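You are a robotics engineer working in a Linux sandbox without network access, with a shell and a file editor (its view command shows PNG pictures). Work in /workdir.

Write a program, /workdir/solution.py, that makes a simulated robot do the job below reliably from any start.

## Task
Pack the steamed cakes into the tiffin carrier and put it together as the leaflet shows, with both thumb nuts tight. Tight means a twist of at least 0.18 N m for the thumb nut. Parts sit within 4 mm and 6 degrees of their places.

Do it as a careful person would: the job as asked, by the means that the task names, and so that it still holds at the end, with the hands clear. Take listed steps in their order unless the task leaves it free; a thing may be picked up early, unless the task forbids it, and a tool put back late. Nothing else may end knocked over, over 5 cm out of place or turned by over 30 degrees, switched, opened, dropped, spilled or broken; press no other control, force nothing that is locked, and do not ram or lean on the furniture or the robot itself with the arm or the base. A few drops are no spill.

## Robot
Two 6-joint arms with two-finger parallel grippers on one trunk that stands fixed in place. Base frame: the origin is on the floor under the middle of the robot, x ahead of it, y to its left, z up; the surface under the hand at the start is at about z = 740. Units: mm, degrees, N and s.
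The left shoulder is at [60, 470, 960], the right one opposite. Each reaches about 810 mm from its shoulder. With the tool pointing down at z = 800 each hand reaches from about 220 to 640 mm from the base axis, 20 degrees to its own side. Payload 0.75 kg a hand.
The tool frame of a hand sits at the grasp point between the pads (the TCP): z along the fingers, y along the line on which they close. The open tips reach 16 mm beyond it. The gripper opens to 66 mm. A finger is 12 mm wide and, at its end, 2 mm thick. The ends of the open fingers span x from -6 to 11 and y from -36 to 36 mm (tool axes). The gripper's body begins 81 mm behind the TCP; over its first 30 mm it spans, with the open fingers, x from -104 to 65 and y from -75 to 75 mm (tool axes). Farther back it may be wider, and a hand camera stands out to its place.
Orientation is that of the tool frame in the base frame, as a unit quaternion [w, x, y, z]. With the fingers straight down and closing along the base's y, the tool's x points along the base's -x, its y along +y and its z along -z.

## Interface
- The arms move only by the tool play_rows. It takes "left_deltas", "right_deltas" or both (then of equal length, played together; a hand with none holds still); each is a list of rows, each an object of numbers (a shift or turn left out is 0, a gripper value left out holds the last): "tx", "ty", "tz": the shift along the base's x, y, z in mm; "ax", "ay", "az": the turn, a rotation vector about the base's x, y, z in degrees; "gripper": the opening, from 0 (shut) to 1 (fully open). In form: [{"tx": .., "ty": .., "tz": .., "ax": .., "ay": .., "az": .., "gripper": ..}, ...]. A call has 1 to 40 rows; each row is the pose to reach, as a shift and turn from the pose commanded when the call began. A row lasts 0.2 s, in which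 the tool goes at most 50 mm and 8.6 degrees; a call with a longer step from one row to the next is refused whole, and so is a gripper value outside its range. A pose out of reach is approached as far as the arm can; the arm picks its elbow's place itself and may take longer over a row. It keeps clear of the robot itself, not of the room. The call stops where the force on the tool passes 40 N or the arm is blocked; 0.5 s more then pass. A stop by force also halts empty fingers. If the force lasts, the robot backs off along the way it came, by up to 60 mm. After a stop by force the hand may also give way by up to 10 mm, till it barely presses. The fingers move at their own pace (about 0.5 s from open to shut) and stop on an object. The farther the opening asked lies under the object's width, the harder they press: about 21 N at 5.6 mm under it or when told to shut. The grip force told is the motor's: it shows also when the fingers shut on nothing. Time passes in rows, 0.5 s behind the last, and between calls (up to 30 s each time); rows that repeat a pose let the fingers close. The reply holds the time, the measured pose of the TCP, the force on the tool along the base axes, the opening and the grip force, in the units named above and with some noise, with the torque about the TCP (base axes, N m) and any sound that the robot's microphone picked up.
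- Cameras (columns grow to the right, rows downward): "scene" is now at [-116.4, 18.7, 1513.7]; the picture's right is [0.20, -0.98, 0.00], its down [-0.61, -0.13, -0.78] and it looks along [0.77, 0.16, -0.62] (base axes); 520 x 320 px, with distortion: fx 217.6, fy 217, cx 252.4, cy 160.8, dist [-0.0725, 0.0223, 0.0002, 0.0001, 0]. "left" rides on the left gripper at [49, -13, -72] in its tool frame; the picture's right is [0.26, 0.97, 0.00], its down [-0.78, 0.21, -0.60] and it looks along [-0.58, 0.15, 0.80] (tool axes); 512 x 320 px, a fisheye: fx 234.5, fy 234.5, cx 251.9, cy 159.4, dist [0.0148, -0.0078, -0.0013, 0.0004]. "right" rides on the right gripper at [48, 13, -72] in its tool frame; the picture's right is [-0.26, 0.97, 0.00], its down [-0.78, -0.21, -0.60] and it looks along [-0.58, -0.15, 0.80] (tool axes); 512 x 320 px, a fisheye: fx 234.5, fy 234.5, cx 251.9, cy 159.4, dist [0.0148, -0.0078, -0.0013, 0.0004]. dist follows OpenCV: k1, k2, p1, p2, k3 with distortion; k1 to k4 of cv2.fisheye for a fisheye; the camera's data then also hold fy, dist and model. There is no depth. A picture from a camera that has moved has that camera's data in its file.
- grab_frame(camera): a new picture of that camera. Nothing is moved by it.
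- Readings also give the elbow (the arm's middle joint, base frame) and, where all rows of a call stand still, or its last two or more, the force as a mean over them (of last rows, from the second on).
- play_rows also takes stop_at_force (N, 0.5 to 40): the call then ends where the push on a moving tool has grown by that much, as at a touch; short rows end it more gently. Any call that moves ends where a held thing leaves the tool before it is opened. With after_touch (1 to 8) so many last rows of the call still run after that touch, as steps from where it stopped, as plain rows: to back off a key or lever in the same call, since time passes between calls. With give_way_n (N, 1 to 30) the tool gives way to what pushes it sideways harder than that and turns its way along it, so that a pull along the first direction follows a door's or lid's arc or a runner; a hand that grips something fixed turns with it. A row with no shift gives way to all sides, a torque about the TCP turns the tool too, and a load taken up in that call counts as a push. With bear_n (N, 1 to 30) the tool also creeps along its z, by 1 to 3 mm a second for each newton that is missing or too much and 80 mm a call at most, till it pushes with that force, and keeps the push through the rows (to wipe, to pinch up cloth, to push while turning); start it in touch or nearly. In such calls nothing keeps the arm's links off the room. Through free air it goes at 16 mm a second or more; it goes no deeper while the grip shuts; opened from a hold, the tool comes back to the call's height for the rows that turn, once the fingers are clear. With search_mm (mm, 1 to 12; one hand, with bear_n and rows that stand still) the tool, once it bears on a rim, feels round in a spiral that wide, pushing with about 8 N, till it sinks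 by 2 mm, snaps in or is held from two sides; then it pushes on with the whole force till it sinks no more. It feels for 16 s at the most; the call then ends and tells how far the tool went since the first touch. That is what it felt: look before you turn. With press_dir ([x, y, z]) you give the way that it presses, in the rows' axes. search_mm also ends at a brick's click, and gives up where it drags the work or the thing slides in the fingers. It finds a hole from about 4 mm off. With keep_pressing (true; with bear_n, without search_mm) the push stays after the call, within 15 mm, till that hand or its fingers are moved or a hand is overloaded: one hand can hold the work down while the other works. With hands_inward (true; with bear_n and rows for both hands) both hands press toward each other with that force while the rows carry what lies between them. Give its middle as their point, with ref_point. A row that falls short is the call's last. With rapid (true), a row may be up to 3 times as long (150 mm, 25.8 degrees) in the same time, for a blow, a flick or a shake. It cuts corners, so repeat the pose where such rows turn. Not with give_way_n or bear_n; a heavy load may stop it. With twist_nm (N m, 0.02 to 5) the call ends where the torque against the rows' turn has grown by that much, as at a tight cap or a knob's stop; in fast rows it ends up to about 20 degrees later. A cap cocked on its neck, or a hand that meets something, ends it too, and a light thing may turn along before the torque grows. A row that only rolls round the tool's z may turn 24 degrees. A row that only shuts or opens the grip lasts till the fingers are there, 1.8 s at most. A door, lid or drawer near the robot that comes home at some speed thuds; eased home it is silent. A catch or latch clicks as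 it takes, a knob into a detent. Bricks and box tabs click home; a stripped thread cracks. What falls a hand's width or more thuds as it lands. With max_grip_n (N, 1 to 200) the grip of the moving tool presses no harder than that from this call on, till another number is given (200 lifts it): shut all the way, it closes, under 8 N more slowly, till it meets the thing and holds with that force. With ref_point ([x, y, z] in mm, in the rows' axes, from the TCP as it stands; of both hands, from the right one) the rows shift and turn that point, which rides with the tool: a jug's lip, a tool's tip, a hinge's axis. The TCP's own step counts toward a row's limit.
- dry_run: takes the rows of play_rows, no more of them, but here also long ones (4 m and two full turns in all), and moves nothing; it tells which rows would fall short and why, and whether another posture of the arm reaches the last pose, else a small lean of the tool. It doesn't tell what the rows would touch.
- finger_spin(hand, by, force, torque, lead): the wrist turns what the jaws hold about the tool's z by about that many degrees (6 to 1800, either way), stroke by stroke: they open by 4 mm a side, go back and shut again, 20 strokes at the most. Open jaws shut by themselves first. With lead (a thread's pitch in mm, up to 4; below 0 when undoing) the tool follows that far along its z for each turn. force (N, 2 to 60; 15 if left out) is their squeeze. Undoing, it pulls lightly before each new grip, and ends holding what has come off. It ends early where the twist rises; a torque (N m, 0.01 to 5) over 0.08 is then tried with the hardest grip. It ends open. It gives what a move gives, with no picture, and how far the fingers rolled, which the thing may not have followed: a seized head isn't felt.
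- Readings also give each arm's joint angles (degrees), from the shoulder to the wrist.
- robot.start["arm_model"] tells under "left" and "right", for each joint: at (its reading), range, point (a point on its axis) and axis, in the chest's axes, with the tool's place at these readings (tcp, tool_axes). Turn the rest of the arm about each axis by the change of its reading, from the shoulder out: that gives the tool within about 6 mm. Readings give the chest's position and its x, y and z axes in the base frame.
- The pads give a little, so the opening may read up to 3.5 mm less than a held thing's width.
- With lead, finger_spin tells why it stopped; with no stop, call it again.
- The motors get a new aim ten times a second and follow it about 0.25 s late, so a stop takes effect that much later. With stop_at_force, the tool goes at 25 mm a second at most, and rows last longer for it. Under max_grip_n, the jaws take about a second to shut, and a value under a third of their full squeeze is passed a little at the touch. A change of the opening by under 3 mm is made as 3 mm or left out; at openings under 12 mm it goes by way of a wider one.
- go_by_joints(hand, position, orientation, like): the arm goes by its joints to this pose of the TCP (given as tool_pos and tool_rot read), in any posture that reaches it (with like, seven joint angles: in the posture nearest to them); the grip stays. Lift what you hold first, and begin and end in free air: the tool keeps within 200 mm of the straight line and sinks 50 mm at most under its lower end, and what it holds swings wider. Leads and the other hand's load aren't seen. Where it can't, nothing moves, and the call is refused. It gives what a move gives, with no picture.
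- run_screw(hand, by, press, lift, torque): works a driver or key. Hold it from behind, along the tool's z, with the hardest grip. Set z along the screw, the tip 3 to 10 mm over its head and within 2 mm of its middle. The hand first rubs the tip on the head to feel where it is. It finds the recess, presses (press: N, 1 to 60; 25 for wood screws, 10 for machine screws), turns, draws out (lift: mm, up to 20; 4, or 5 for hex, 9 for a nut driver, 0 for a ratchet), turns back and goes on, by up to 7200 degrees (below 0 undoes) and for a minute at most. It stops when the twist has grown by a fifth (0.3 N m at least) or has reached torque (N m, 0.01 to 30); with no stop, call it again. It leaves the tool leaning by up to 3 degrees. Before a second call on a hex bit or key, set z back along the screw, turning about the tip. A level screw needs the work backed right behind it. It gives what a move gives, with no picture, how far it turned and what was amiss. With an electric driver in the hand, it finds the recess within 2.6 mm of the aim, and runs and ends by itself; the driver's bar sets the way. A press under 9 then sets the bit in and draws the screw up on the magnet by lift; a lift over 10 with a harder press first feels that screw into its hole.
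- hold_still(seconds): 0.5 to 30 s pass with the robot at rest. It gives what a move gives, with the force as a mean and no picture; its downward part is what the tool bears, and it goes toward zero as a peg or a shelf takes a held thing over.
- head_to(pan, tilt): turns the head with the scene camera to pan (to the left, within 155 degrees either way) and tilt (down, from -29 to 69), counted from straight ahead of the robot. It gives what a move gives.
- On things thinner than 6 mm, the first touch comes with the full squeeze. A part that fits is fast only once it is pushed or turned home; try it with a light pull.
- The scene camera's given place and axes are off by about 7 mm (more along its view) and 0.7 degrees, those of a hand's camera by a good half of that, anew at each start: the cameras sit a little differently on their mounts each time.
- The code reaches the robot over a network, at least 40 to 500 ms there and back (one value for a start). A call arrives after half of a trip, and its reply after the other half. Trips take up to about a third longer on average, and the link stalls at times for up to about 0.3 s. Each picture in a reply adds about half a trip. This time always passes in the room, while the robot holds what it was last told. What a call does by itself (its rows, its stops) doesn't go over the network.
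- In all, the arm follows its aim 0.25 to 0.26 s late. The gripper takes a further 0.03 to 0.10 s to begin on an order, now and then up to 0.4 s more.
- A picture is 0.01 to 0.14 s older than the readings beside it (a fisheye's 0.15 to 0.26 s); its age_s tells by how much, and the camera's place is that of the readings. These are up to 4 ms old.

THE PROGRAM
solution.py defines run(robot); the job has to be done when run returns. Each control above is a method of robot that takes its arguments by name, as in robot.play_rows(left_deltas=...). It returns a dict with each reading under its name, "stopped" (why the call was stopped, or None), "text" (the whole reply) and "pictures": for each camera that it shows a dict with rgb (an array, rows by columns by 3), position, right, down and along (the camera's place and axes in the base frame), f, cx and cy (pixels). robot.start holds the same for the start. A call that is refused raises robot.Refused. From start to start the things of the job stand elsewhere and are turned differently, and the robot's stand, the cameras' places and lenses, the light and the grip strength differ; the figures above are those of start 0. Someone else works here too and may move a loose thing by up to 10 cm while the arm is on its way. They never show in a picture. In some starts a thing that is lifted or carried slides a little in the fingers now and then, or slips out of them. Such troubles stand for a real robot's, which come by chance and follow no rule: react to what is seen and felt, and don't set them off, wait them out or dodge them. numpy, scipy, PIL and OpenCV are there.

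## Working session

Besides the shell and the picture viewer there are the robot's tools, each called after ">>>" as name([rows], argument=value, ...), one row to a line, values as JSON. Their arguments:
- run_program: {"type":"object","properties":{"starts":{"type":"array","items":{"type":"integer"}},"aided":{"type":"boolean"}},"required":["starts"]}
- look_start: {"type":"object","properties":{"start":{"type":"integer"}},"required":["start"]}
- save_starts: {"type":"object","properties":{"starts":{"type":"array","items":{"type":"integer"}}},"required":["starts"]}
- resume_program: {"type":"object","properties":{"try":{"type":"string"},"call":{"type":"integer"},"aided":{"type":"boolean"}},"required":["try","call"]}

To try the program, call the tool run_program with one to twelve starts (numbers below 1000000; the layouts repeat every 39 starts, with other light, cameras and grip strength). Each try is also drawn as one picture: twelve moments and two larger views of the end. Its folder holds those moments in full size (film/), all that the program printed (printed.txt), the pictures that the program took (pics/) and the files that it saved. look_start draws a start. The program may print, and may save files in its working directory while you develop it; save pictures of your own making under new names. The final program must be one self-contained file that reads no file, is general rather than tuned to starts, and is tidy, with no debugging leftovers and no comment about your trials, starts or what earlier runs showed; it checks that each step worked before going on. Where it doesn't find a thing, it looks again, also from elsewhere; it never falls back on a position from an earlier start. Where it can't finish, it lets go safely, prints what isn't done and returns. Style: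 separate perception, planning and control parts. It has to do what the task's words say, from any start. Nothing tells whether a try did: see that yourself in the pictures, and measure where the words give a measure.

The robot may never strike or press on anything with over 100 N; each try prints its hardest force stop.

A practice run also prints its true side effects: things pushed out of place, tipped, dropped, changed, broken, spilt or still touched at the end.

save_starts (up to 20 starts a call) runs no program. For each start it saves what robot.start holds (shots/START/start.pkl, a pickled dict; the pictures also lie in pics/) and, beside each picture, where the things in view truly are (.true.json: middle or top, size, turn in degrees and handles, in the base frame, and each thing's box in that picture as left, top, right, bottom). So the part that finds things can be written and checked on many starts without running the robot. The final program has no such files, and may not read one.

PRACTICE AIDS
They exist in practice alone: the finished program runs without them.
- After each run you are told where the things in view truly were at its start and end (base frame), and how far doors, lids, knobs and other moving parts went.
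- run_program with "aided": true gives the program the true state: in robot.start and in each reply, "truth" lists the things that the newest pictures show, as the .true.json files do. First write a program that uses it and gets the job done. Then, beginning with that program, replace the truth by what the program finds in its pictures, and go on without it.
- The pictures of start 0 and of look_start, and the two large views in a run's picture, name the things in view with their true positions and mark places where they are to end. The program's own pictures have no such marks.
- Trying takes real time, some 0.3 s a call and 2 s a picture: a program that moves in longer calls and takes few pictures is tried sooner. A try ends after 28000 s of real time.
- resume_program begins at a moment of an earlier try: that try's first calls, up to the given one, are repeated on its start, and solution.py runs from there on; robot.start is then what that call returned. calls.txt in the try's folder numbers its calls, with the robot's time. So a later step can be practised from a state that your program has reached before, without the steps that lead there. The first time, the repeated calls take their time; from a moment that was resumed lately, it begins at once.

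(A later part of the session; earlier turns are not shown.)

```bash
cd /workdir && ls && ls src dev runs && wc -l src/*.py dev/*.py && cat dev/mk.sh
```

```text
dev
old
pics
runs
shots
solution.py
src
start0
v
dev:
ba.py
base.py
colours.json
colours_new.json
debug.py
fake.py
fitfinger.py
fitfinger2.py
full.py
jr.py
kin.py
lay.py
learncol.py
lib.py
mk.sh
mont.py
om.py
poses005.pkl
sag.py
sag2.py
shapes0.py
t1.py
t2.py
t3.py
t4.py
t5.py
t6.py
up.py
x1.py
x2.py
x3.py
x4.py
x5.py

runs:
002_start1
004_start0
005_start15
006_start15
007_start15
008_start14
009_start14
010_start14
010_start21
010_start27
011_start0
011_start21
011_start7
012_start0
012_start46

src:
a_geom.py
b_solids.py
c_shapes.py
d_view.py
e_belief.py
f_scene.py
g_plan.py
h_control.py
i_skills.py
   172 src/a_geom.py
   120 src/b_solids.py
    80 src/c_shapes.py
   209 src/d_view.py
   225 src/e_belief.py
   278 src/f_scene.py
   411 src/g_plan.py
   125 src/h_control.py
   413 src/i_skills.py
    53 dev/ba.py
    60 dev/base.py
    90 dev/debug.py
    63 dev/fake.py
    41 dev/fitfinger.py
    52 dev/fitfinger2.py
    14 dev/full.py
    16 dev/jr.py
    30 dev/kin.py
    28 dev/lay.py
    34 dev/learncol.py
    11 dev/lib.py
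    11 dev/mont.py
    13 dev/om.py
    19 dev/sag.py
    34 dev/sag2.py
    44 dev/shapes0.py
    10 dev/t1.py
    11 dev/t2.py
     7 dev/t3.py
    15 dev/t4.py
    16 dev/t5.py
     3 dev/t6.py
     7 dev/up.py
    25 dev/x1.py
    36 dev/x2.py
    37 dev/x3.py
    70 dev/x4.py
    19 dev/x5.py
  2902 total
#!/bin/bash
cd /workdir; cat src/*.py "$@" > solution.py
```

```bash
cd /workdir && cat src/a_geom.py src/b_solids.py src/c_shapes.py
```

```text
"""Packs six steamed cakes into a tiffin carrier and assembles it as its leaflet shows.

Units are mm, degrees, N and s; a pose is a 4 x 4 matrix in the robot's base frame.
The parts, in order: geometry, shapes, perception, planning, control, the job.
"""
import functools
import itertools
from collections import namedtuple

import cv2
import numpy as np
from scipy.spatial import ConvexHull, cKDTree
from scipy.spatial.transform import Rotation

# ======================================================================================
# Geometry
# ======================================================================================

UP = np.array([0.0, 0.0, 1.0])
norm = np.linalg.norm


def unit(v):
    v = np.asarray(v, float)
    return v / np.maximum(norm(v, axis=-1, keepdims=True), 1e-12)


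def turn(vector):
    """Rotation matrix of a rotation vector."""
    return Rotation.from_rotvec(np.radians(vector)).as_matrix()


def turn_of(matrix):
    """Rotation vector of a rotation matrix or pose."""
    return np.degrees(Rotation.from_matrix(matrix[:3, :3]).as_rotvec())


def about(axis, angle):
    """Rotation matrices about the x, y or z axis (0, 1 or 2), for one angle or an array of them."""
    c, s = np.cos(np.radians(angle)), np.sin(np.radians(angle))
    i, j = (axis + 1) % 3, (axis + 2) % 3
    result = np.zeros(np.shape(angle) + (3, 3))
    result[..., axis, axis] = 1
    result[..., i, i], result[..., i, j], result[..., j, i], result[..., j, j] = c, -s, s, c
    return result


def pose(position=(0, 0, 0), rotation=np.eye(3)):
    """A pose, or an array of poses from arrays of positions or rotations."""
    result = np.zeros(np.broadcast_shapes(np.shape(position)[:-1], rotation.shape[:-2]) + (4, 4))
    result[..., :3, :3], result[..., :3, 3], result[..., 3, 3] = rotation[..., :3, :3], position, 1
    return result


def flat_pose(x, y, z, yaw=0.0):
    return pose((x, y, z), about(2, yaw))


def inverse(p):
    return pose(-p[:3, :3].T @ p[:3, 3], p[:3, :3].T)


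def apply(p, points):
    """Moves points by a pose, or a list of points by each of an array of poses."""
    return np.asarray(points) @ np.swapaxes(p[..., :3, :3], -1, -2) + (p[:3, 3] if p.ndim == 2 else p[..., None, :3, 3])


def shifted(p, shift):
    return pose(p[..., :3, 3] + shift, p)


def raised(p, height):
    return shifted(p, np.multiply.outer(height, UP))


def moved(p, step):
    """The pose shifted by step[:3] and turned about its own origin by step[3:]."""
    return pose(p[:3, 3] + step[:3], turn(step[3:]) @ p[:3, :3])


def step_between(a, b):
    """The step that moves pose a to pose b."""
    return np.r_[b[:3, 3] - a[:3, 3], turn_of(b[:3, :3] @ a[:3, :3].T)]


def yaw_of(p):
    return np.degrees(np.arctan2(p[..., 1, 0], p[..., 0, 0]))


def tilt_of(p):
    return np.degrees(np.arccos(np.clip(p[..., 2, 2], -1, 1)))


def wrap(angle, period=360.0):
    return (angle + period / 2) % period - period / 2


def heading(angle):
    return about(2, angle)[..., 0]


def bearing(vector):
    return np.degrees(np.arctan2(vector[1], vector[0]))


def swing(a, b):
    """The smallest rotation that takes direction a to direction b."""
    axis = np.cross(a, b)
    return turn(unit(axis) * np.degrees(np.arctan2(norm(axis), np.dot(a, b))))


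def carry_matrix(lever):
    """Maps a small step of a body at one point to its step at a point that far off."""
    result = np.eye(6)
    result[:3, 3:] = np.radians(np.cross(lever, np.eye(3)))
    return result


def root_of(covariance):
    """Columns whose outer products sum to the covariance."""
    values, vectors = np.linalg.eigh(covariance)
    return (vectors * np.sqrt(np.abs(values)))[:, values > 1e-8]


class Chain:
    """Kinematics of one arm. Its joints: waist, shoulder, elbow, forearm roll, wrist and tool roll."""

    UPPER_ARM, FOREARM, HAND = np.array([59.55, 0.0, 300.0]), 300.0, 199.8
    LOW = np.array([-120, -60, 31, -120, 14, -168])
    HIGH = np.array([120, 66, 160, 120, 122, 168])

    def __init__(self, shoulder):
        self.shoulder = np.asarray(shoulder, float)
        self.sign = -np.sign(self.shoulder[1]) * np.array([1, 0, 0, 1, 0, 1]) + [0, 1, 1, 0, 1, 0]

    def links(self, joints):
        """The rotation after each joint, and the places of the elbow, the wrist and the TCP."""
        angles = np.moveaxis(self.sign * joints, -1, 0)
        turns = list(itertools.accumulate(map(about, (2, 1, 1, 2, 1, 2), angles), np.matmul))
        elbow = self.shoulder + turns[1] @ self.UPPER_ARM
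        wrist = elbow + self.FOREARM * turns[2][..., 2]
        return turns, elbow, wrist, wrist + self.HAND * turns[5][..., 2]

    def tool(self, joints):
        turns, _, _, tcp = self.links(joints)
        return pose(tcp, turns[5])

    def jacobian(self, joints):
        turns, elbow, wrist, tcp = self.links(joints)
        axes = self.sign[:, None] * [t[:, k] for t, k in zip(turns, (2, 1, 1, 2, 1, 2))]
        levers = tcp - [self.shoulder, self.shoulder, elbow, wrist, wrist, wrist]
        return np.hstack([np.radians(np.cross(axes, levers)), axes]).T

    def joints(self, tool):
        """Joint angles for one pose or an array of poses; the arm is straight for one out of reach."""
        x, y, z = np.moveaxis(tool[..., :3, 3] - self.HAND * tool[..., :3, 2] - self.shoulder, -1, 0)
        upper, kink = norm(self.UPPER_ARM), np.arctan2(self.UPPER_ARM[0], self.UPPER_ARM[2])
        bend = np.arccos(np.clip((x * x + y * y + z * z - upper ** 2 - self.FOREARM ** 2)
                                 / (2 * upper * self.FOREARM), -1, 1))
        lift = np.arctan2(np.hypot(x, y), z) - np.arctan2(self.FOREARM * np.sin(bend),
                                                          upper + self.FOREARM * np.cos(bend))
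        waist, shoulder, elbow = np.degrees([np.arctan2(y, x), lift - kink, bend + kink])
        rest = about(1, -shoulder - elbow) @ about(2, -waist) @ tool[..., :3, :3]
        wrist = np.degrees([np.arctan2(rest[..., 1, 2], rest[..., 0, 2]), np.arccos(np.clip(rest[..., 2, 2], -1, 1)),
                            np.arctan2(rest[..., 2, 1], -rest[..., 2, 0])])
        return np.stack([waist, shoulder, elbow, *wrist], -1) * self.sign

    def slack(self, joints):
        """How far each joint is from the nearer end of its working range."""
        return np.minimum(joints - self.LOW, self.HIGH - joints)


# ======================================================================================
# Shapes: the solids that the things and the fingers are made of
# ======================================================================================

SAMPLE_MM = 1.5


def line_samples(a, b):
    count = max(3, int(norm(b - a) / SAMPLE_MM + 0.37))
    along = (np.arange(count)[:, None] + 0.5) / count
    return a + along * (b - a), np.tile((b - a) / count, (count, 1))


class Block:
    """A convex solid given by its corners; its top may be of another material than its sides."""

    def __init__(self, corners, material, top=None):
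        self.corners = np.array(corners, float)
        self.hull = ConvexHull(self.corners)
        self.planes = np.unique(self.hull.equations.round(6), axis=0)
        self.materials = np.where(self.planes[:, 2] > 0.9, MATERIAL[top or material], MATERIAL[material])
        self.centre = self.corners.mean(0)
        self.reach = norm(self.corners - self.centre, axis=1).max()
        on = np.abs(self.corners @ self.planes[:, :3].T + self.planes[:, 3]) < 1e-2
        pairs = itertools.combinations(range(len(self.corners)), 2)
        lines = [line_samples(*self.corners[[i, j]]) for i, j in pairs if (on[i] & on[j]).sum() >= 2]
        self.samples = tuple(np.vstack(part) for part in zip(*lines))

    def edges(self, eye):
        """Points on the edges that may show from the eye, and the steps between them."""
        return self.samples

    def cast(self, eye, rays):
        """Distance to the first hit of each ray (inf for none) and the material there."""
        height = self.planes[:, :3] @ eye + self.planes[:, 3]
        slope = rays @ self.planes[:, :3].T
        cross = -height / np.where(slope == 0, 1e-12, slope)
        entries = np.where(slope < 0, cross, -np.inf)
        enter, leave = entries.max(1), np.where(slope >= 0, cross, np.inf).min(1)
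        return np.where((enter < leave) & (enter > 0), enter, np.inf), self.materials[entries.argmax(1)]

    def skin(self, spacing):
        """Points all over the surface."""
        parts = []
        for a, b, c in self.corners[self.hull.simplices]:
            count = int(max(norm(b - a), norm(c - a), norm(c - b)) / spacing) + 1
            shares = np.array([(i, j) for i in range(count + 1) for j in range(count + 1 - i)]) / count
            parts.append(a + shares @ [b - a, c - a])
        return np.vstack(parts)


def box(xs, ys, zs, material, top=None):
    return Block(list(itertools.product(xs, ys, zs)), material, top)


class Round:
    """A solid of revolution about an upright axis at (x, 0).

    Each profile entry is (radius, z, material of the surface up to the next entry).
    """

    def __init__(self, profile, x=0.0):
        self.axis = np.array([x, 0.0, 0.0])
        self.r, self.z = np.array([entry[:2] for entry in profile], float).T
        self.materials = np.array([MATERIAL[entry[2]] for entry in profile[:-1]])
        self.centre = self.axis + UP * (self.z.min() + self.z.max()) / 2
        self.reach = np.hypot(self.r.max(), np.ptp(self.z) / 2)
        circles = [self.circle(r, z) for r, z in zip(self.r, self.z) if r > 0]
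        self.samples = tuple(np.vstack(part) for part in zip(*circles))

    def circle(self, radius, z):
        count = max(16, int(2 * np.pi * radius / SAMPLE_MM + 0.37))
        angle = np.arange(count) * 2 * np.pi / count
        out = np.c_[np.cos(angle), np.sin(angle), np.zeros(count)]
        return self.axis + radius * out + z * UP, np.cross(UP, out) * 2 * np.pi * radius / count

    def edges(self, eye):
        """The circles of the profile and the outlines of the slanted surfaces."""
        eye = eye - self.axis
        parts = [self.samples]
        for r0, r1, z0, z1 in zip(self.r, self.r[1:], self.z, self.z[1:]):
            if z1 - z0 < 1:
                continue
            cosine = (r0 + (r1 - r0) / (z1 - z0) * (eye[2] - z0)) / max(norm(eye[:2]), 1e-6)
            for side in (-1, 1) if abs(cosine) < 1 else ():
                out = heading(bearing(eye) + side * np.degrees(np.arccos(cosine)))
                parts.append(line_samples(self.axis + r0 * out + z0 * UP, self.axis + r1 * out + z1 * UP))
        return tuple(np.vstack(part) for part in zip(*parts))

    def cast(self, eye, rays):
        eye = eye - self.axis
        r0, z0, dr, dz = self.r[:-1], self.z[:-1], np.diff(self.r), np.diff(self.z)
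        across, rise = rays[:, :2] @ eye[:2], rays[:, 2:]
        spread, offset = (rays[:, :2] ** 2).sum(1)[:, None], eye[:2] @ eye[:2]
        with np.errstate(all="ignore"):
            slope = dr / dz
            radius = r0 + slope * (eye[2] - z0)
            a, b = spread - (slope * rise) ** 2, across[:, None] - radius * slope * rise
            root = np.sqrt(b * b - a * (offset - radius ** 2))
            hits = np.stack([(-b - root) / a, (-b + root) / a])
            along = (eye[2] + hits * rise - z0) / dz
            level = (z0 - eye[2]) / rise
            level_along = (np.sqrt(offset + 2 * level * across[:, None] + level ** 2 * spread) - r0) / dr
            hits, along = np.where(dz == 0, level, hits), np.where(dz == 0, level_along, along)
            hits = np.where((along >= 0) & (along <= 1) & (hits > 0), hits, np.inf).min(0)
        return hits.min(1), self.materials[hits.argmin(1)]

    def skin(self, spacing):
        parts = []
        for a, b in zip(zip(self.r, self.z), zip(self.r[1:], self.z[1:])):
            levels = np.linspace(a, b, int(np.hypot(b[0] - a[0], b[1] - a[1]) / spacing) + 2)
            parts += [self.circle(radius, z)[0] for radius, z in levels]
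        return np.vstack(parts)


def skin_of(solids, spacing):
    """Points on the surface of some solids, about that far apart."""
    points = np.vstack([solid.skin(spacing) for solid in solids])
    return points[np.unique(np.rint(points / spacing), axis=0, return_index=True)[1]]


# Red, green and blue beside a work board of grey 80, and how much the brightness varies.
COLOURS = {
    "unknown": (150, 150, 150, 0.5), "robot": (35, 35, 35, 0.3),
    "board": (80, 80, 80, 0.1), "board side": (35, 35, 35, 0.4), "table": (156, 129, 99, 0.1),
    "wood": (143, 101, 68, 0.15), "wood side": (56, 38, 26, 0.2),
    "knob": (134, 96, 67, 0.1), "knob side": (100, 69, 44, 0.15),
    "steel": (169, 169, 167, 0.2), "steel side": (30, 30, 30, 0.6), "hole": (50, 50, 48, 0.5),
    "rod": (80, 68, 58, 0.4), "thread": (171, 173, 169, 0.15),
    "rim": (100, 110, 125, 0.25), "rim side": (28, 33, 50, 0.4), "enamel": (150, 146, 131, 0.15),
    "cover": (192, 193, 189, 0.15), "cover side": (125, 120, 105, 0.2),
    "ring": (175, 148, 80, 0.2), "ring side": (76, 65, 38, 0.2),
    "brass": (165, 131, 48, 0.25), "brass side": (48, 35, 9, 0.25), "tipped brass": (120, 90, 24, 0.5),
    "cup": (106, 102, 93, 0.15), "tipped cup": (170, 166, 156, 0.25),
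    "green pan": (28, 68, 45, 0.15), "yellow pan": (112, 92, 34, 0.15), "pink pan": (116, 72, 77, 0.15),
    "green cake": (122, 168, 87, 0.1), "brown cake": (94, 66, 51, 0.1), "pink cake": (183, 135, 151, 0.1)}
MATERIAL = {name: index for index, name in enumerate(COLOURS)}

TABLE_Z, BOARD_Z, BOARD_HALF = 740.0, 749.0, np.array([420.0, 160.0])
NOMINAL_YAW = -90.0                             # the board's x runs to the robot's right, its y away from it
SPAN = 76.0                                     # from the carrier's middle to each rod and lug hole
BASE_TOP, ROD_TOP, PLATE = 16.0, 187.0, 4.0     # PLATE: thickness of lugs, cover, feet and pan floors
PAN_HEIGHT, PAN_WALL, SEAT = 50.0, 61.4, 27.0   # radius of the wall's middle; offset of the ring seats
NUT_HEIGHT, CAKE_HEIGHT = 15.0, 38.0
SIDES = (-1, 1)
PANS = ("green pan", "yellow pan", "pink pan")          # from the bottom up, as on the leaflet
CAKES = ("green cake", "brown cake", "pink cake")       # two in each of those pans


def lugs(inner, top):
    plates = [box((s * inner, s * 87), (-11, 11), (top - PLATE, top - 0.1), "steel side", "steel") for s in SIDES]
    return plates + [Round([(4.2, top, "hole"), (0, top, None)], s * SPAN) for s in SIDES]


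def pan_solids(colour):
    body = Round([(0, 0, colour), (61.6, 0, colour), (63.3, 47.4, "rim side"), (63.3, PAN_HEIGHT, "rim"),
                  (59.5, PAN_HEIGHT, "enamel"), (59.5, PLATE, "enamel"), (0, PLATE, None)])
    ring = [(23.6, PLATE, "ring side"), (23.6, 11, "ring"), (20, 11, "ring side"), (20, PLATE, None)]
    return [body] + [Round(ring, s * SEAT) for s in SIDES] + lugs(62.6, PAN_HEIGHT)


def cake_solids(colour, cup="cup"):
    return [Round([(0, 0, "cup"), (17.4, 0, cup), (20.9, 22.7, colour), (21.7, 25.2, colour),
                   (20.3, 32.6, colour), (16.7, 36.6, colour), (0, CAKE_HEIGHT, None)])]


def nut_solids(face, side):
    return [Round([(0, 0, "hole"), (3, 0, face), (6.7, 0, side), (6.7, 4, face), (12.8, 4, side),
                   (12.8, NUT_HEIGHT, face), (3, NUT_HEIGHT, "hole"), (0, NUT_HEIGHT, None)])]


def gripper_solids(gap):
    """The two fingers, three pieces each, in the tool frame."""
    blade = [(8.4, -0.3, 16), (-1.6, -0.3, 16), (8.4, 0.5, 16), (-1.6, 0.5, 16), (-8.4, 9.3, -11.3),
             (19.9, 16.8, -32.8), (-6.7, 0.9, 1), (23.1, 20.5, -49.4), (23.1, 5.1, -49.4),
             (-25.1, 18.5, -57.2), (-25.1, 5.7, -57.2)]
    knuckle = [(17.9 + 10.1 * x, y, -51 + 10.1 * z) for x, z, _ in heading(np.arange(0, 360, 30)) for y in (6.9, 22.5)]
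    root = list(itertools.product((-18.6, 21.2), (6.8, 22), (-85, -60.7)))
    return [Block((np.array(piece) + [0, gap / 2, 0]) * [1, s, 1], "robot")
            for s in SIDES for piece in (blade, knuckle, root)]


SOLIDS = {
    "board": [box((-420, 420), (-160, 160), (-9, 0), "board side", "board")],
    "table": [box((-640, 640), (-205, 330), (-40, -9), "table")],
    "frame": [box((-94.3, 94.3), (-66.8, 66.8), (0, BASE_TOP - 0.6), "wood side", "wood")] + [
        Round([(2.8, BASE_TOP, "rod"), (2.8, 171, "thread"), (2.7, 186, "thread"), (2, ROD_TOP, "thread"),
               (0, ROD_TOP, None)], s * SPAN) for s in SIDES],
    "cover": [Round([(0, 0, "cover"), (63.5, 0, "cover side"), (63.5, PLATE, "cover"), (10.3, PLATE, "knob side"),
                     (10.3, 22, "knob"), (0, 22, None)])] + lugs(62.6, PLATE),
    "handle": [box((-38, 38), (-8.2, 8.2), (43.8, 58), "knob side", "knob")] + lugs(35.2, PLATE) + [
        box((s * 35.5, s * 37.5), (-7.8, 7.8), (3, 46), "unknown") for s in SIDES],
    "nut": nut_solids("brass", "brass side"),
    **{kind: pan_solids(kind) for kind in PANS},
    **{kind: cake_solids(kind) for kind in CAKES}}

# Tipped over, the small things catch the light on other faces.
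TIPPED_SOLIDS = {"nut": nut_solids("tipped brass", "tipped brass"),
                 **{kind: cake_solids(kind, "tipped cup") for kind in CAKES}}
SKINS = {kind: skin_of(solids, 3) for kind, solids in SOLIDS.items() if kind not in ("board", "table")}
```

```bash
cd /workdir && cat src/d_view.py src/e_belief.py
```

```text
# ======================================================================================
# Perception: pictures, and fitting the shapes to them
# ======================================================================================

MEAN_COLOUR = np.array([entry[:3] for entry in COLOURS.values()], float)
COLOUR_SPREAD = [entry[3] for entry in COLOURS.values()]
MISFIT = 9.0


def camera_pose(picture):
    """Where the robot reads its camera to be; z runs along the view."""
    axes = np.column_stack([picture[name] for name in ("right", "down", "along")])
    return pose(picture["position"], Rotation.from_matrix(axes).as_matrix())


class View:
    """One picture with its lens, and the estimated pose of the camera that took it."""

    def __init__(self, picture, camera):
        self.raw = np.asarray(picture["rgb"], np.float32)
        self.image = self.raw
        self.focal = np.array([picture["f"], picture.get("fy", picture["f"])])
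        self.middle = np.array([picture["cx"], picture["cy"]])
        self.fisheye = picture.get("model") == "fisheye"
        dist = np.r_[picture.get("dist", []), np.zeros(5)]
        self.dist = dist[:4] if self.fisheye else dist[[0, 1, 4]]
        self.camera = camera
        self.grid = np.dstack(np.meshgrid(*map(np.arange, self.raw.shape[1::-1])))
        self.free = np.ones(self.raw.shape[:2], bool)
        self.misfits = {}

    @property
    def pose(self):
        return self.camera.pose

    def bent(self, x):
        return x * (1 + sum(k * x ** (2 * i + 2) for i, k in enumerate(self.dist)))

    def project_local(self, points):
        side = np.maximum(np.hypot(points[..., 0], points[..., 1]), 1e-9)
        angle = np.minimum(np.arctan2(side, points[..., 2]), 1.45 if self.fisheye else 1.15)
        radius = self.bent(angle if self.fisheye else np.tan(angle))
        return points[..., :2] * (radius / side)[..., None] * self.focal + self.middle

    def project(self, points):
        return self.project_local(apply(inverse(self.pose), points))

    def rays(self, pixels):
        """Directions in the base frame."""
        flat = (np.asarray(pixels, float) - self.middle) / self.focal
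        radius = np.maximum(norm(flat, axis=-1), 1e-9)
        x = radius.copy()
        for _ in range(8):
            x += radius - self.bent(x)
        angle = x if self.fisheye else np.arctan(x)
        local = np.concatenate([flat * (np.sin(angle) / radius)[..., None], np.cos(angle)[..., None]], -1)
        return local @ self.pose[:3, :3].T

    def on_plane(self, pixels, z):
        rays = self.rays(pixels)
        return self.pose[:3, 3] + rays * ((z - self.pose[2, 3]) / np.minimum(rays[..., 2:], -1e-3))

    def inside(self, pixels, margin=2):
        size = np.array(self.raw.shape[1::-1])
        ok = ((pixels >= margin) & (pixels <= size - 1 - margin)).all(-1)
        return ok & (norm(pixels - self.middle, axis=-1) < 250 - margin) if self.fisheye else ok

    def shows(self, pixels, margin=2):
        """Whether the pixels lie in the picture and clear of the robot."""
        ok = self.inside(pixels, margin)
        index = np.where(ok[..., None], np.rint(pixels), 0).astype(int)
        return ok & self.free[index[..., 1], index[..., 0]]

    def sample(self, pixels, image=None):
        image = self.image if image is None else image
        flat = pixels.reshape(-1, 2).astype(np.float32)
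        padded = np.vstack([flat, np.zeros((256 - len(flat) % 256, 2), np.float32)]).reshape(-1, 256, 2)
        values = cv2.remap(image, padded, None, cv2.INTER_LINEAR, borderMode=cv2.BORDER_REPLICATE)
        return values.reshape((-1,) + image.shape[2:])[:len(flat)].reshape(pixels.shape[:-1] + image.shape[2:])

    def misfit(self, material):
        """How badly the colour of each pixel suits a material, from 0 to MISFIT."""
        if material not in self.misfits:
            colour, spread = MEAN_COLOUR[material], COLOUR_SPREAD[material]
            along = np.maximum(self.image @ np.float32(unit(colour)), 1)
            off = np.maximum((self.image ** 2).sum(2) - along ** 2, 0)
            value = off / (((0.04 + 0.08 * spread) * along) ** 2 + 16) + (np.log(along / norm(colour)) / (spread + 0.15)) ** 2
            self.misfits[material] = np.minimum(value, 3 if material == MATERIAL["unknown"] else MISFIT)
        return self.misfits[material]

    def misfit_at(self, pixels, materials):
        """The same for an array of pixels, with one material for each entry along its last axis."""
        result = np.zeros(pixels.shape[:-1])
        for material in np.unique(materials):
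            result[..., materials == material] = self.sample(pixels[..., materials == material, :], self.misfit(material))
        return result

    def hide(self, outlines, margin):
        """Marks the pixels behind some convex bodies, each given by points on it."""
        covered = np.zeros(self.free.shape, np.uint8)
        for points in outlines:
            local = apply(inverse(self.pose), points)
            if (local[:, 2] > 0).sum() > 2:
                pixels = np.rint(self.project_local(local[local[:, 2] > 0])).astype(np.int32)
                cv2.fillConvexPoly(covered, cv2.convexHull(pixels), 1)
        self.free &= cv2.dilate(covered, np.ones((2 * margin + 1,) * 2, np.uint8)) == 0


def cast(things, eye, rays):
    """Per ray: the distance to the first thing, that thing's index and the material."""
    depth = np.full(len(rays), np.inf)
    owner = np.full(len(rays), -1)
    material = np.full(len(rays), MATERIAL["unknown"])
    for index, thing in enumerate(things):
        at = thing.pose
        local_eye, local_rays = apply(inverse(at), eye), rays @ at[:3, :3]
        for solid in thing.solids:
            to_centre = solid.centre - local_eye
            grazing = to_centre @ to_centre - solid.reach ** 2
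            near = np.flatnonzero(local_rays @ to_centre > (np.sqrt(grazing) if grazing > 0 else -np.inf))
            if len(near):
                distance, hit = solid.cast(local_eye, local_rays[near])
                first = distance < depth[near]
                near = near[first]
                depth[near], owner[near], material[near] = distance[first], index, hit[first]
    return depth, owner, material


def visible_edges(view, things, chosen, spacing=3.0):
    """Edge points of the chosen things that should show, with the materials on both sides."""
    eye = view.pose[:3, 3]
    parts = []
    for thing in chosen:
        index, at = things.index(thing), thing.pose
        edges = [solid.edges(apply(inverse(at), eye)) for solid in thing.solids]
        piece = np.repeat(np.arange(len(edges)), [len(points) for points, _ in edges])
        local, steps = (np.vstack(part) for part in zip(*edges))
        pixels = view.project(apply(at, local))
        tangent = view.project(apply(at, local + steps)) - pixels
        travelled = np.cumsum(np.minimum(norm(tangent, axis=1), spacing)) // spacing
        keep = np.flatnonzero((np.diff(travelled, prepend=-1) > 0) & view.shows(pixels, 4))
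        parts.append((np.full(len(keep), index), 20 * index + piece[keep], local[keep], pixels[keep],
                      unit(tangent[keep] @ [[0, 1], [-1, 0]]), norm(apply(at, local[keep]) - eye, axis=1)))
    owner, piece, local, pixels, normal, distance = (np.concatenate(part) for part in zip(*parts))
    probes = pixels + np.array([-0.9, 0.9, -3.2, 3.2])[:, None, None] * normal
    depth, hit, material = (a.reshape(4, -1) for a in cast(things, eye, view.rays(probes.reshape(-1, 2))))
    depth, mine, slack = depth[:2] - distance, hit[:2] == owner, 3 + 0.035 * distance
    keep = (mine & (np.abs(depth) < 3 * slack)).any(0) & (material[0] != material[1])
    keep &= (depth.max(0) > -0.4 * slack) & (mine | (depth > -0.3 * slack)).all(0) & (depth.min(0) > -3 * slack)
    shades = np.einsum("knc,nc->kn", MEAN_COLOUR[material], CONTRAST[material[0], material[1]])
    keep &= np.maximum(shades[0] - shades[2], shades[3] - shades[1]) <= 0.7 * (shades[1] - shades[0])
    return dict(owner=owner[keep], piece=piece[keep], local=local[keep], pixels=pixels[keep], normal=normal[keep],
                material=material[:2].T[keep])


def match_edges(view, edges, reach):
    """Finds each edge along its normal; gives the offsets and how clear the finds are."""
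    offsets = np.arange(-reach - 2, reach + 2.1, 0.5)
    normal = edges["normal"]
    tangent = normal @ [[0, 1], [-1, 0]]
    line = edges["pixels"][:, None] + offsets[:, None] * normal[:, None]
    profile = sum(view.sample(line + k * tangent[:, None]) for k in (-1, 0, 1)) / 3
    step = (profile[:, 6:] + profile[:, 5:-1] + profile[:, 4:-2] - profile[:, 2:-4] - profile[:, 1:-5] - profile[:, :-6]) / 3
    offsets, line = offsets[3:-3], line[:, 3:-3]
    first, second = edges["material"].T
    expected = CONTRAST[first, second]
    signed = np.einsum("nlc,nc->nl", step, expected)
    strength = np.where(expected.any(1)[:, None], signed, norm(step, axis=2)) * view.shows(line, 3)
    inner = strength[:, 1:-1]
    peak = (inner >= strength[:, :-2]) & (inner > strength[:, 2:]) & (inner > 5)
    score = np.where(peak, np.sqrt(np.abs(inner)) * np.exp(-0.5 * (offsets[1:-1] / (0.7 * reach)) ** 2), 0)
    rows, best = np.arange(len(score)), score.argmax(1) + 1
    before, at, after = (strength[rows, best + k] for k in (-1, 0, 1))
    fine = 0.25 * (before - after) / np.minimum(before - 2 * at + after, -1e-6)
    return offsets[best] + np.clip(fine, -0.5, 0.5), np.where(score.max(1) > 0, np.clip(at / 30, 0, 1), 0)


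def contrast_table():
    """For each pair of materials, the colour direction that tells them apart best."""
    scatter = [np.outer(colour, colour) * spread ** 2 + np.eye(3) * 14 ** 2 for *colour, spread in COLOURS.values()]
    table = np.zeros((len(scatter), len(scatter), 3))
    for i, j in itertools.permutations(range(len(scatter)), 2):
        if MATERIAL["unknown"] not in (i, j) or MATERIAL["robot"] in (i, j):
            both = scatter[i] + scatter[j]
            table[i, j] = unit(np.linalg.solve(0.25 * both + np.eye(3) * 15 ** 2, MEAN_COLOUR[j] - MEAN_COLOUR[i]))
    return table


CONTRAST = contrast_table()


def edge_maps(view, edges, reach):
    """For each edge point, a map of how much the picture around it looks like that edge."""
    smooth = cv2.GaussianBlur(view.image, (0, 0), 0.8)
    slopes = np.dstack([cv2.Sobel(smooth, cv2.CV_32F, 1, 0), cv2.Sobel(smooth, cv2.CV_32F, 0, 1)]) / 8
    slopes /= norm(slopes, axis=2, keepdims=True) + 4
    seen = view.shows(view.grid)
    padded = np.pad(slopes * seen[..., None], ((reach, reach), (reach, reach), (0, 0)))
    hidden = np.pad(~seen, reach, constant_values=True)
    maps = []
    for (u, v), normal, pair in zip(np.rint(edges["pixels"]).astype(int), edges["normal"], edges["material"]):
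        window = np.s_[v:v + 2 * reach + 1, u:u + 2 * reach + 1]
        across = padded[window][..., :3] * np.float32(normal[0]) + padded[window][..., 3:] * np.float32(normal[1])
        expected = CONTRAST[tuple(pair)].astype(np.float32)
        likeness = np.maximum(across @ expected, 0) ** 2 if expected.any() else 0.6 * (across ** 2).sum(2)
        maps.append(np.where(hidden[window], 0.12, likeness))
    return np.array(maps, np.float32)


class Node:
    """Something whose pose is estimated: it rides on a parent, or stands in the room if that is None."""

    solids = ()

    def __init__(self, local, parent=None):
        self.local, self.parent, self.slot = local, parent, None

    @property
    def pose(self):
        return self.local if self.parent is None else self.parent.pose @ self.local

    @property
    def place(self):
        return self.pose[:3, 3]

    def nudged(self, local, step):
        return moved(local, step)

    def effect(self):
        """How a small step of the node, in its parent's axes, moves it in the room."""
        return np.eye(6) if self.parent is None else np.kron(np.eye(2), self.parent.pose[:3, :3])

    def rides_on(self, other):
        """Whether this is the other node, or moves with it."""
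        return self is other or self.parent is not None and self.parent.rides_on(other)


class Thing(Node):
    """The board, the table, a cake or a part of the carrier."""

    def __init__(self, kind):
        super().__init__(np.eye(4))
        self.kind, self.family, self.found = kind, kind.split()[-1], False
        self.small, self.failures = kind in TIPPED_SOLIDS, 0

    @property
    def solids(self):
        return (TIPPED_SOLIDS if self.small and tilt_of(self.pose) > 38 else SOLIDS)[self.kind]

    def spread(self, across, up=0.0, tilt=0.0, yaw=0.0):
        """Steps for Belief.loosen; a round thing gets none about its own axis."""
        steps = np.diag(np.array([across, across, up, tilt, tilt, tilt if self.small else yaw], float))
        if self.small:
            steps[3:, 3:] -= tilt * np.outer(self.local[:3, 2], self.local[:3, 2])
        return steps


class Linkage(Node):
    """An arm's tool, known from the readings and the estimated errors of the six joint angles."""

    def __init__(self, chain):
        super().__init__(np.zeros(6))
        self.chain, self.joints, self.read = chain, None, None
        self.known = None, None, None

    @property
    def pose(self):
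        if self.known[0] is not self.local or self.known[1] is not self.read:
            change = self.chain.tool(self.joints + self.local) @ inverse(self.chain.tool(self.joints))
            self.known = self.local, self.read, change @ self.read
        return self.known[2]

    def nudged(self, local, step):
        return local + step

    def effect(self):
        return self.chain.jacobian(self.joints + self.local)


class Belief:
    """The nodes and the joint covariance of their errors, six numbers each: a Kalman filter."""

    def __init__(self):
        self.nodes = []
        self.covariance = np.zeros((0, 0))

    def add(self, node, spread):
        self.covariance = np.pad(self.covariance, (0, 6))
        node.slot = slice(6 * len(self.nodes), 6 * len(self.nodes) + 6)
        self.nodes.append(node)
        self.loosen(node, spread)
        return node

    def loosen(self, node, spread):
        """Adds doubt: six standard deviations of the node's own step, or a matrix of such steps."""
        modes = np.diag(spread) if np.ndim(spread) == 1 else spread
        self.covariance[node.slot, node.slot] += modes @ modes.T

    def fade(self, node, share):
        """Keeps only a share of what the node's error has in common with its past."""
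        self.covariance[node.slot] *= share
        self.covariance[:, node.slot] *= share

    def put(self, node, local, spread, parent=None):
        """Starts afresh on a node's pose."""
        node.local, node.parent = local, parent
        self.fade(node, 0)
        self.loosen(node, spread)

    def slope(self, node):
        """How the errors of all nodes move this one in the room."""
        result = np.zeros((6, len(self.covariance))) if node.parent is None else self.carried(node.parent, node.place)
        result[:, node.slot] = node.effect()
        return result

    def carried(self, node, point):
        """How the errors move a point that rides on the node."""
        return carry_matrix(point - node.place) @ self.slope(node)

    def attach(self, node, parent):
        """Lets the node ride on another parent from now on, where it is."""
        at, slope = node.pose, self.slope(node)
        node.parent = parent
        node.local = at if parent is None else inverse(parent.pose) @ at
        change = np.eye(len(self.covariance))
        change[node.slot] = node.effect().T @ (slope if parent is None else slope - self.carried(parent, at[:3, 3]))
        self.covariance = change @ self.covariance @ change.T

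    def doubt(self, node, other, point=None):
        """Standard deviations of where a point of one node is, and how it is turned, beside another."""
        point = node.place if point is None else point
        slope = self.carried(node, point) - self.carried(other, point)
        return np.sqrt(np.abs(np.diag(slope @ self.covariance @ slope.T)))

    def saved(self):
        return [node.local for node in self.nodes], self.covariance.copy()

    def restore(self, saved, steps=None):
        self.covariance = saved[1].copy()
        for node, local in zip(self.nodes, saved[0]):
            node.local = local if steps is None else node.nudged(local, steps[node.slot])


class Fit:
    """Corrects the belief by one picture, matching the edges of the chosen things.

    The other things only hide what lies behind them.
    """

    EDGES_PER_PIECE = 60    # the errors along one solid's edges do not average out beyond so many

    def __init__(self, belief, view, things, chosen):
        self.belief, self.view, self.things, self.chosen = belief, view, list(things), list(chosen)
        self.before = belief.saved()
        self.modes = root_of(belief.covariance)
        self.x = np.zeros(self.modes.shape[1])
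        self.spread = np.eye(len(self.x))
        self.edges, self.good = None, None

    def set(self, x):
        self.x = x
        self.belief.restore(self.before, self.modes @ x)

    def slopes(self, edges):
        """How each mode of the belief moves each edge point in the picture."""
        result = np.zeros((len(edges["owner"]), 2, len(self.x)))
        camera = self.view.camera
        for index in np.unique(edges["owner"]):
            thing, mine = self.things[index], edges["owner"] == index
            points = apply(thing.pose, edges["local"][mine])
            gains = (self.view.project(points[:, None] + 0.01 * np.eye(3)) - edges["pixels"][mine, None]) * 100
            gains = gains.transpose(0, 2, 1)
            gains = np.dstack([gains, np.radians(np.cross((points - thing.place)[:, None], gains))])
            result[mine] = gains @ ((self.belief.slope(thing) - self.belief.carried(camera, thing.place)) @ self.modes)
        return result

    def search(self, particles=800):
        """Looks for the best match anywhere within the belief's doubt."""
        edges = visible_edges(self.view, self.things, self.chosen)
        if len(edges["owner"]) < 8:
            return self
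        edges = {key: value[::len(value) // 300 + 1] for key, value in edges.items()}
        slopes = self.slopes(edges)
        reach = int(min(2.5 * np.percentile(norm(slopes, axis=2), 80), 45))
        if reach < 3:
            return self
        count, reach = len(slopes), max(reach, 6)
        stiffness, axes = np.linalg.eigh(np.einsum("nik,nil->kl", slopes, slopes) / count)
        main = np.flatnonzero(stiffness > min(0.5, stiffness[-1] / 2))[-9:]
        stiffness, axes = stiffness[main], axes[:, main]
        slopes = (slopes @ axes).reshape(2 * count, -1)
        maps, rng = edge_maps(self.view, edges, reach), np.random.default_rng(0)
        crowd = np.vstack([np.zeros(len(main)), 1.2 * rng.normal(size=(3 * particles, len(main)))])
        for blur in [b for b in (7, 5, 4, 3, 2, 1.5, 1, 0.7) if b <= 0.4 * reach]:
            size = 2 * int(0.6 * blur) + 1
            stack = cv2.dilate(maps.reshape(-1, maps.shape[2]), np.ones((size, size), np.uint8))
            stack = cv2.GaussianBlur(stack, (0, 0), 0.5 * blur).reshape(maps.shape)
            stride = 1 / np.sqrt(stiffness / (0.5 * blur) ** 2 + 6)
            for _ in range(3):
                at = np.clip(np.rint(slopes @ crowd.T).astype(int) + reach, 0, 2 * reach)
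                score = stack[np.arange(count)[:, None], at[1::2], at[::2]].mean(0)
                best = crowd[np.argsort(0.002 * ((crowd + self.x @ axes) ** 2).sum(1) - score)[:particles // 16]]
                crowd = np.repeat(best, 15, 0)
                crowd = np.vstack([best, crowd + stride * rng.normal(size=crowd.shape)])
        self.set(self.x + axes @ crowd[0])
        return self

    def refine(self, reaches=(4, 3, 2, 2)):
        """Pulls the edges onto the picture's, paying less and less heed to strays."""
        for reach in reaches:
            edges = visible_edges(self.view, self.things, self.chosen)
            offset, clearness = match_edges(self.view, edges, reach)
            slopes = np.einsum("ni,nik->nk", edges["normal"], self.slopes(edges))
            share = 1 / (1 + np.bincount(edges["piece"])[edges["piece"]] / self.EDGES_PER_PIECE)
            step = np.zeros(len(self.x))
            for scale in (0.6 * reach, 0.4 * reach, 0.3 * reach):
                weight = 2 * share * clearness / (1 + ((offset - slopes @ step) / scale) ** 2) ** 2
                self.spread = np.linalg.inv(slopes.T * weight @ slopes + np.eye(len(step)))
                step = self.spread @ (slopes.T @ (weight * offset) - self.x)
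            self.set(self.x + step)
            self.edges, self.good = edges, (clearness > 0.25) & (np.abs(offset - slopes @ step) < 1.3)
        return self

    def support(self, *things):
        """How many edge points of these things should show, and which share of them was found."""
        mine = np.isin(self.edges["owner"], [self.things.index(thing) for thing in things])
        return mine.sum(), self.good[mine].sum() / max(mine.sum(), 1)

    def keep(self):
        self.set(self.x)
        self.belief.covariance = self.modes @ self.spread @ self.modes.T

    def undo(self):
        self.belief.restore(self.before)
```

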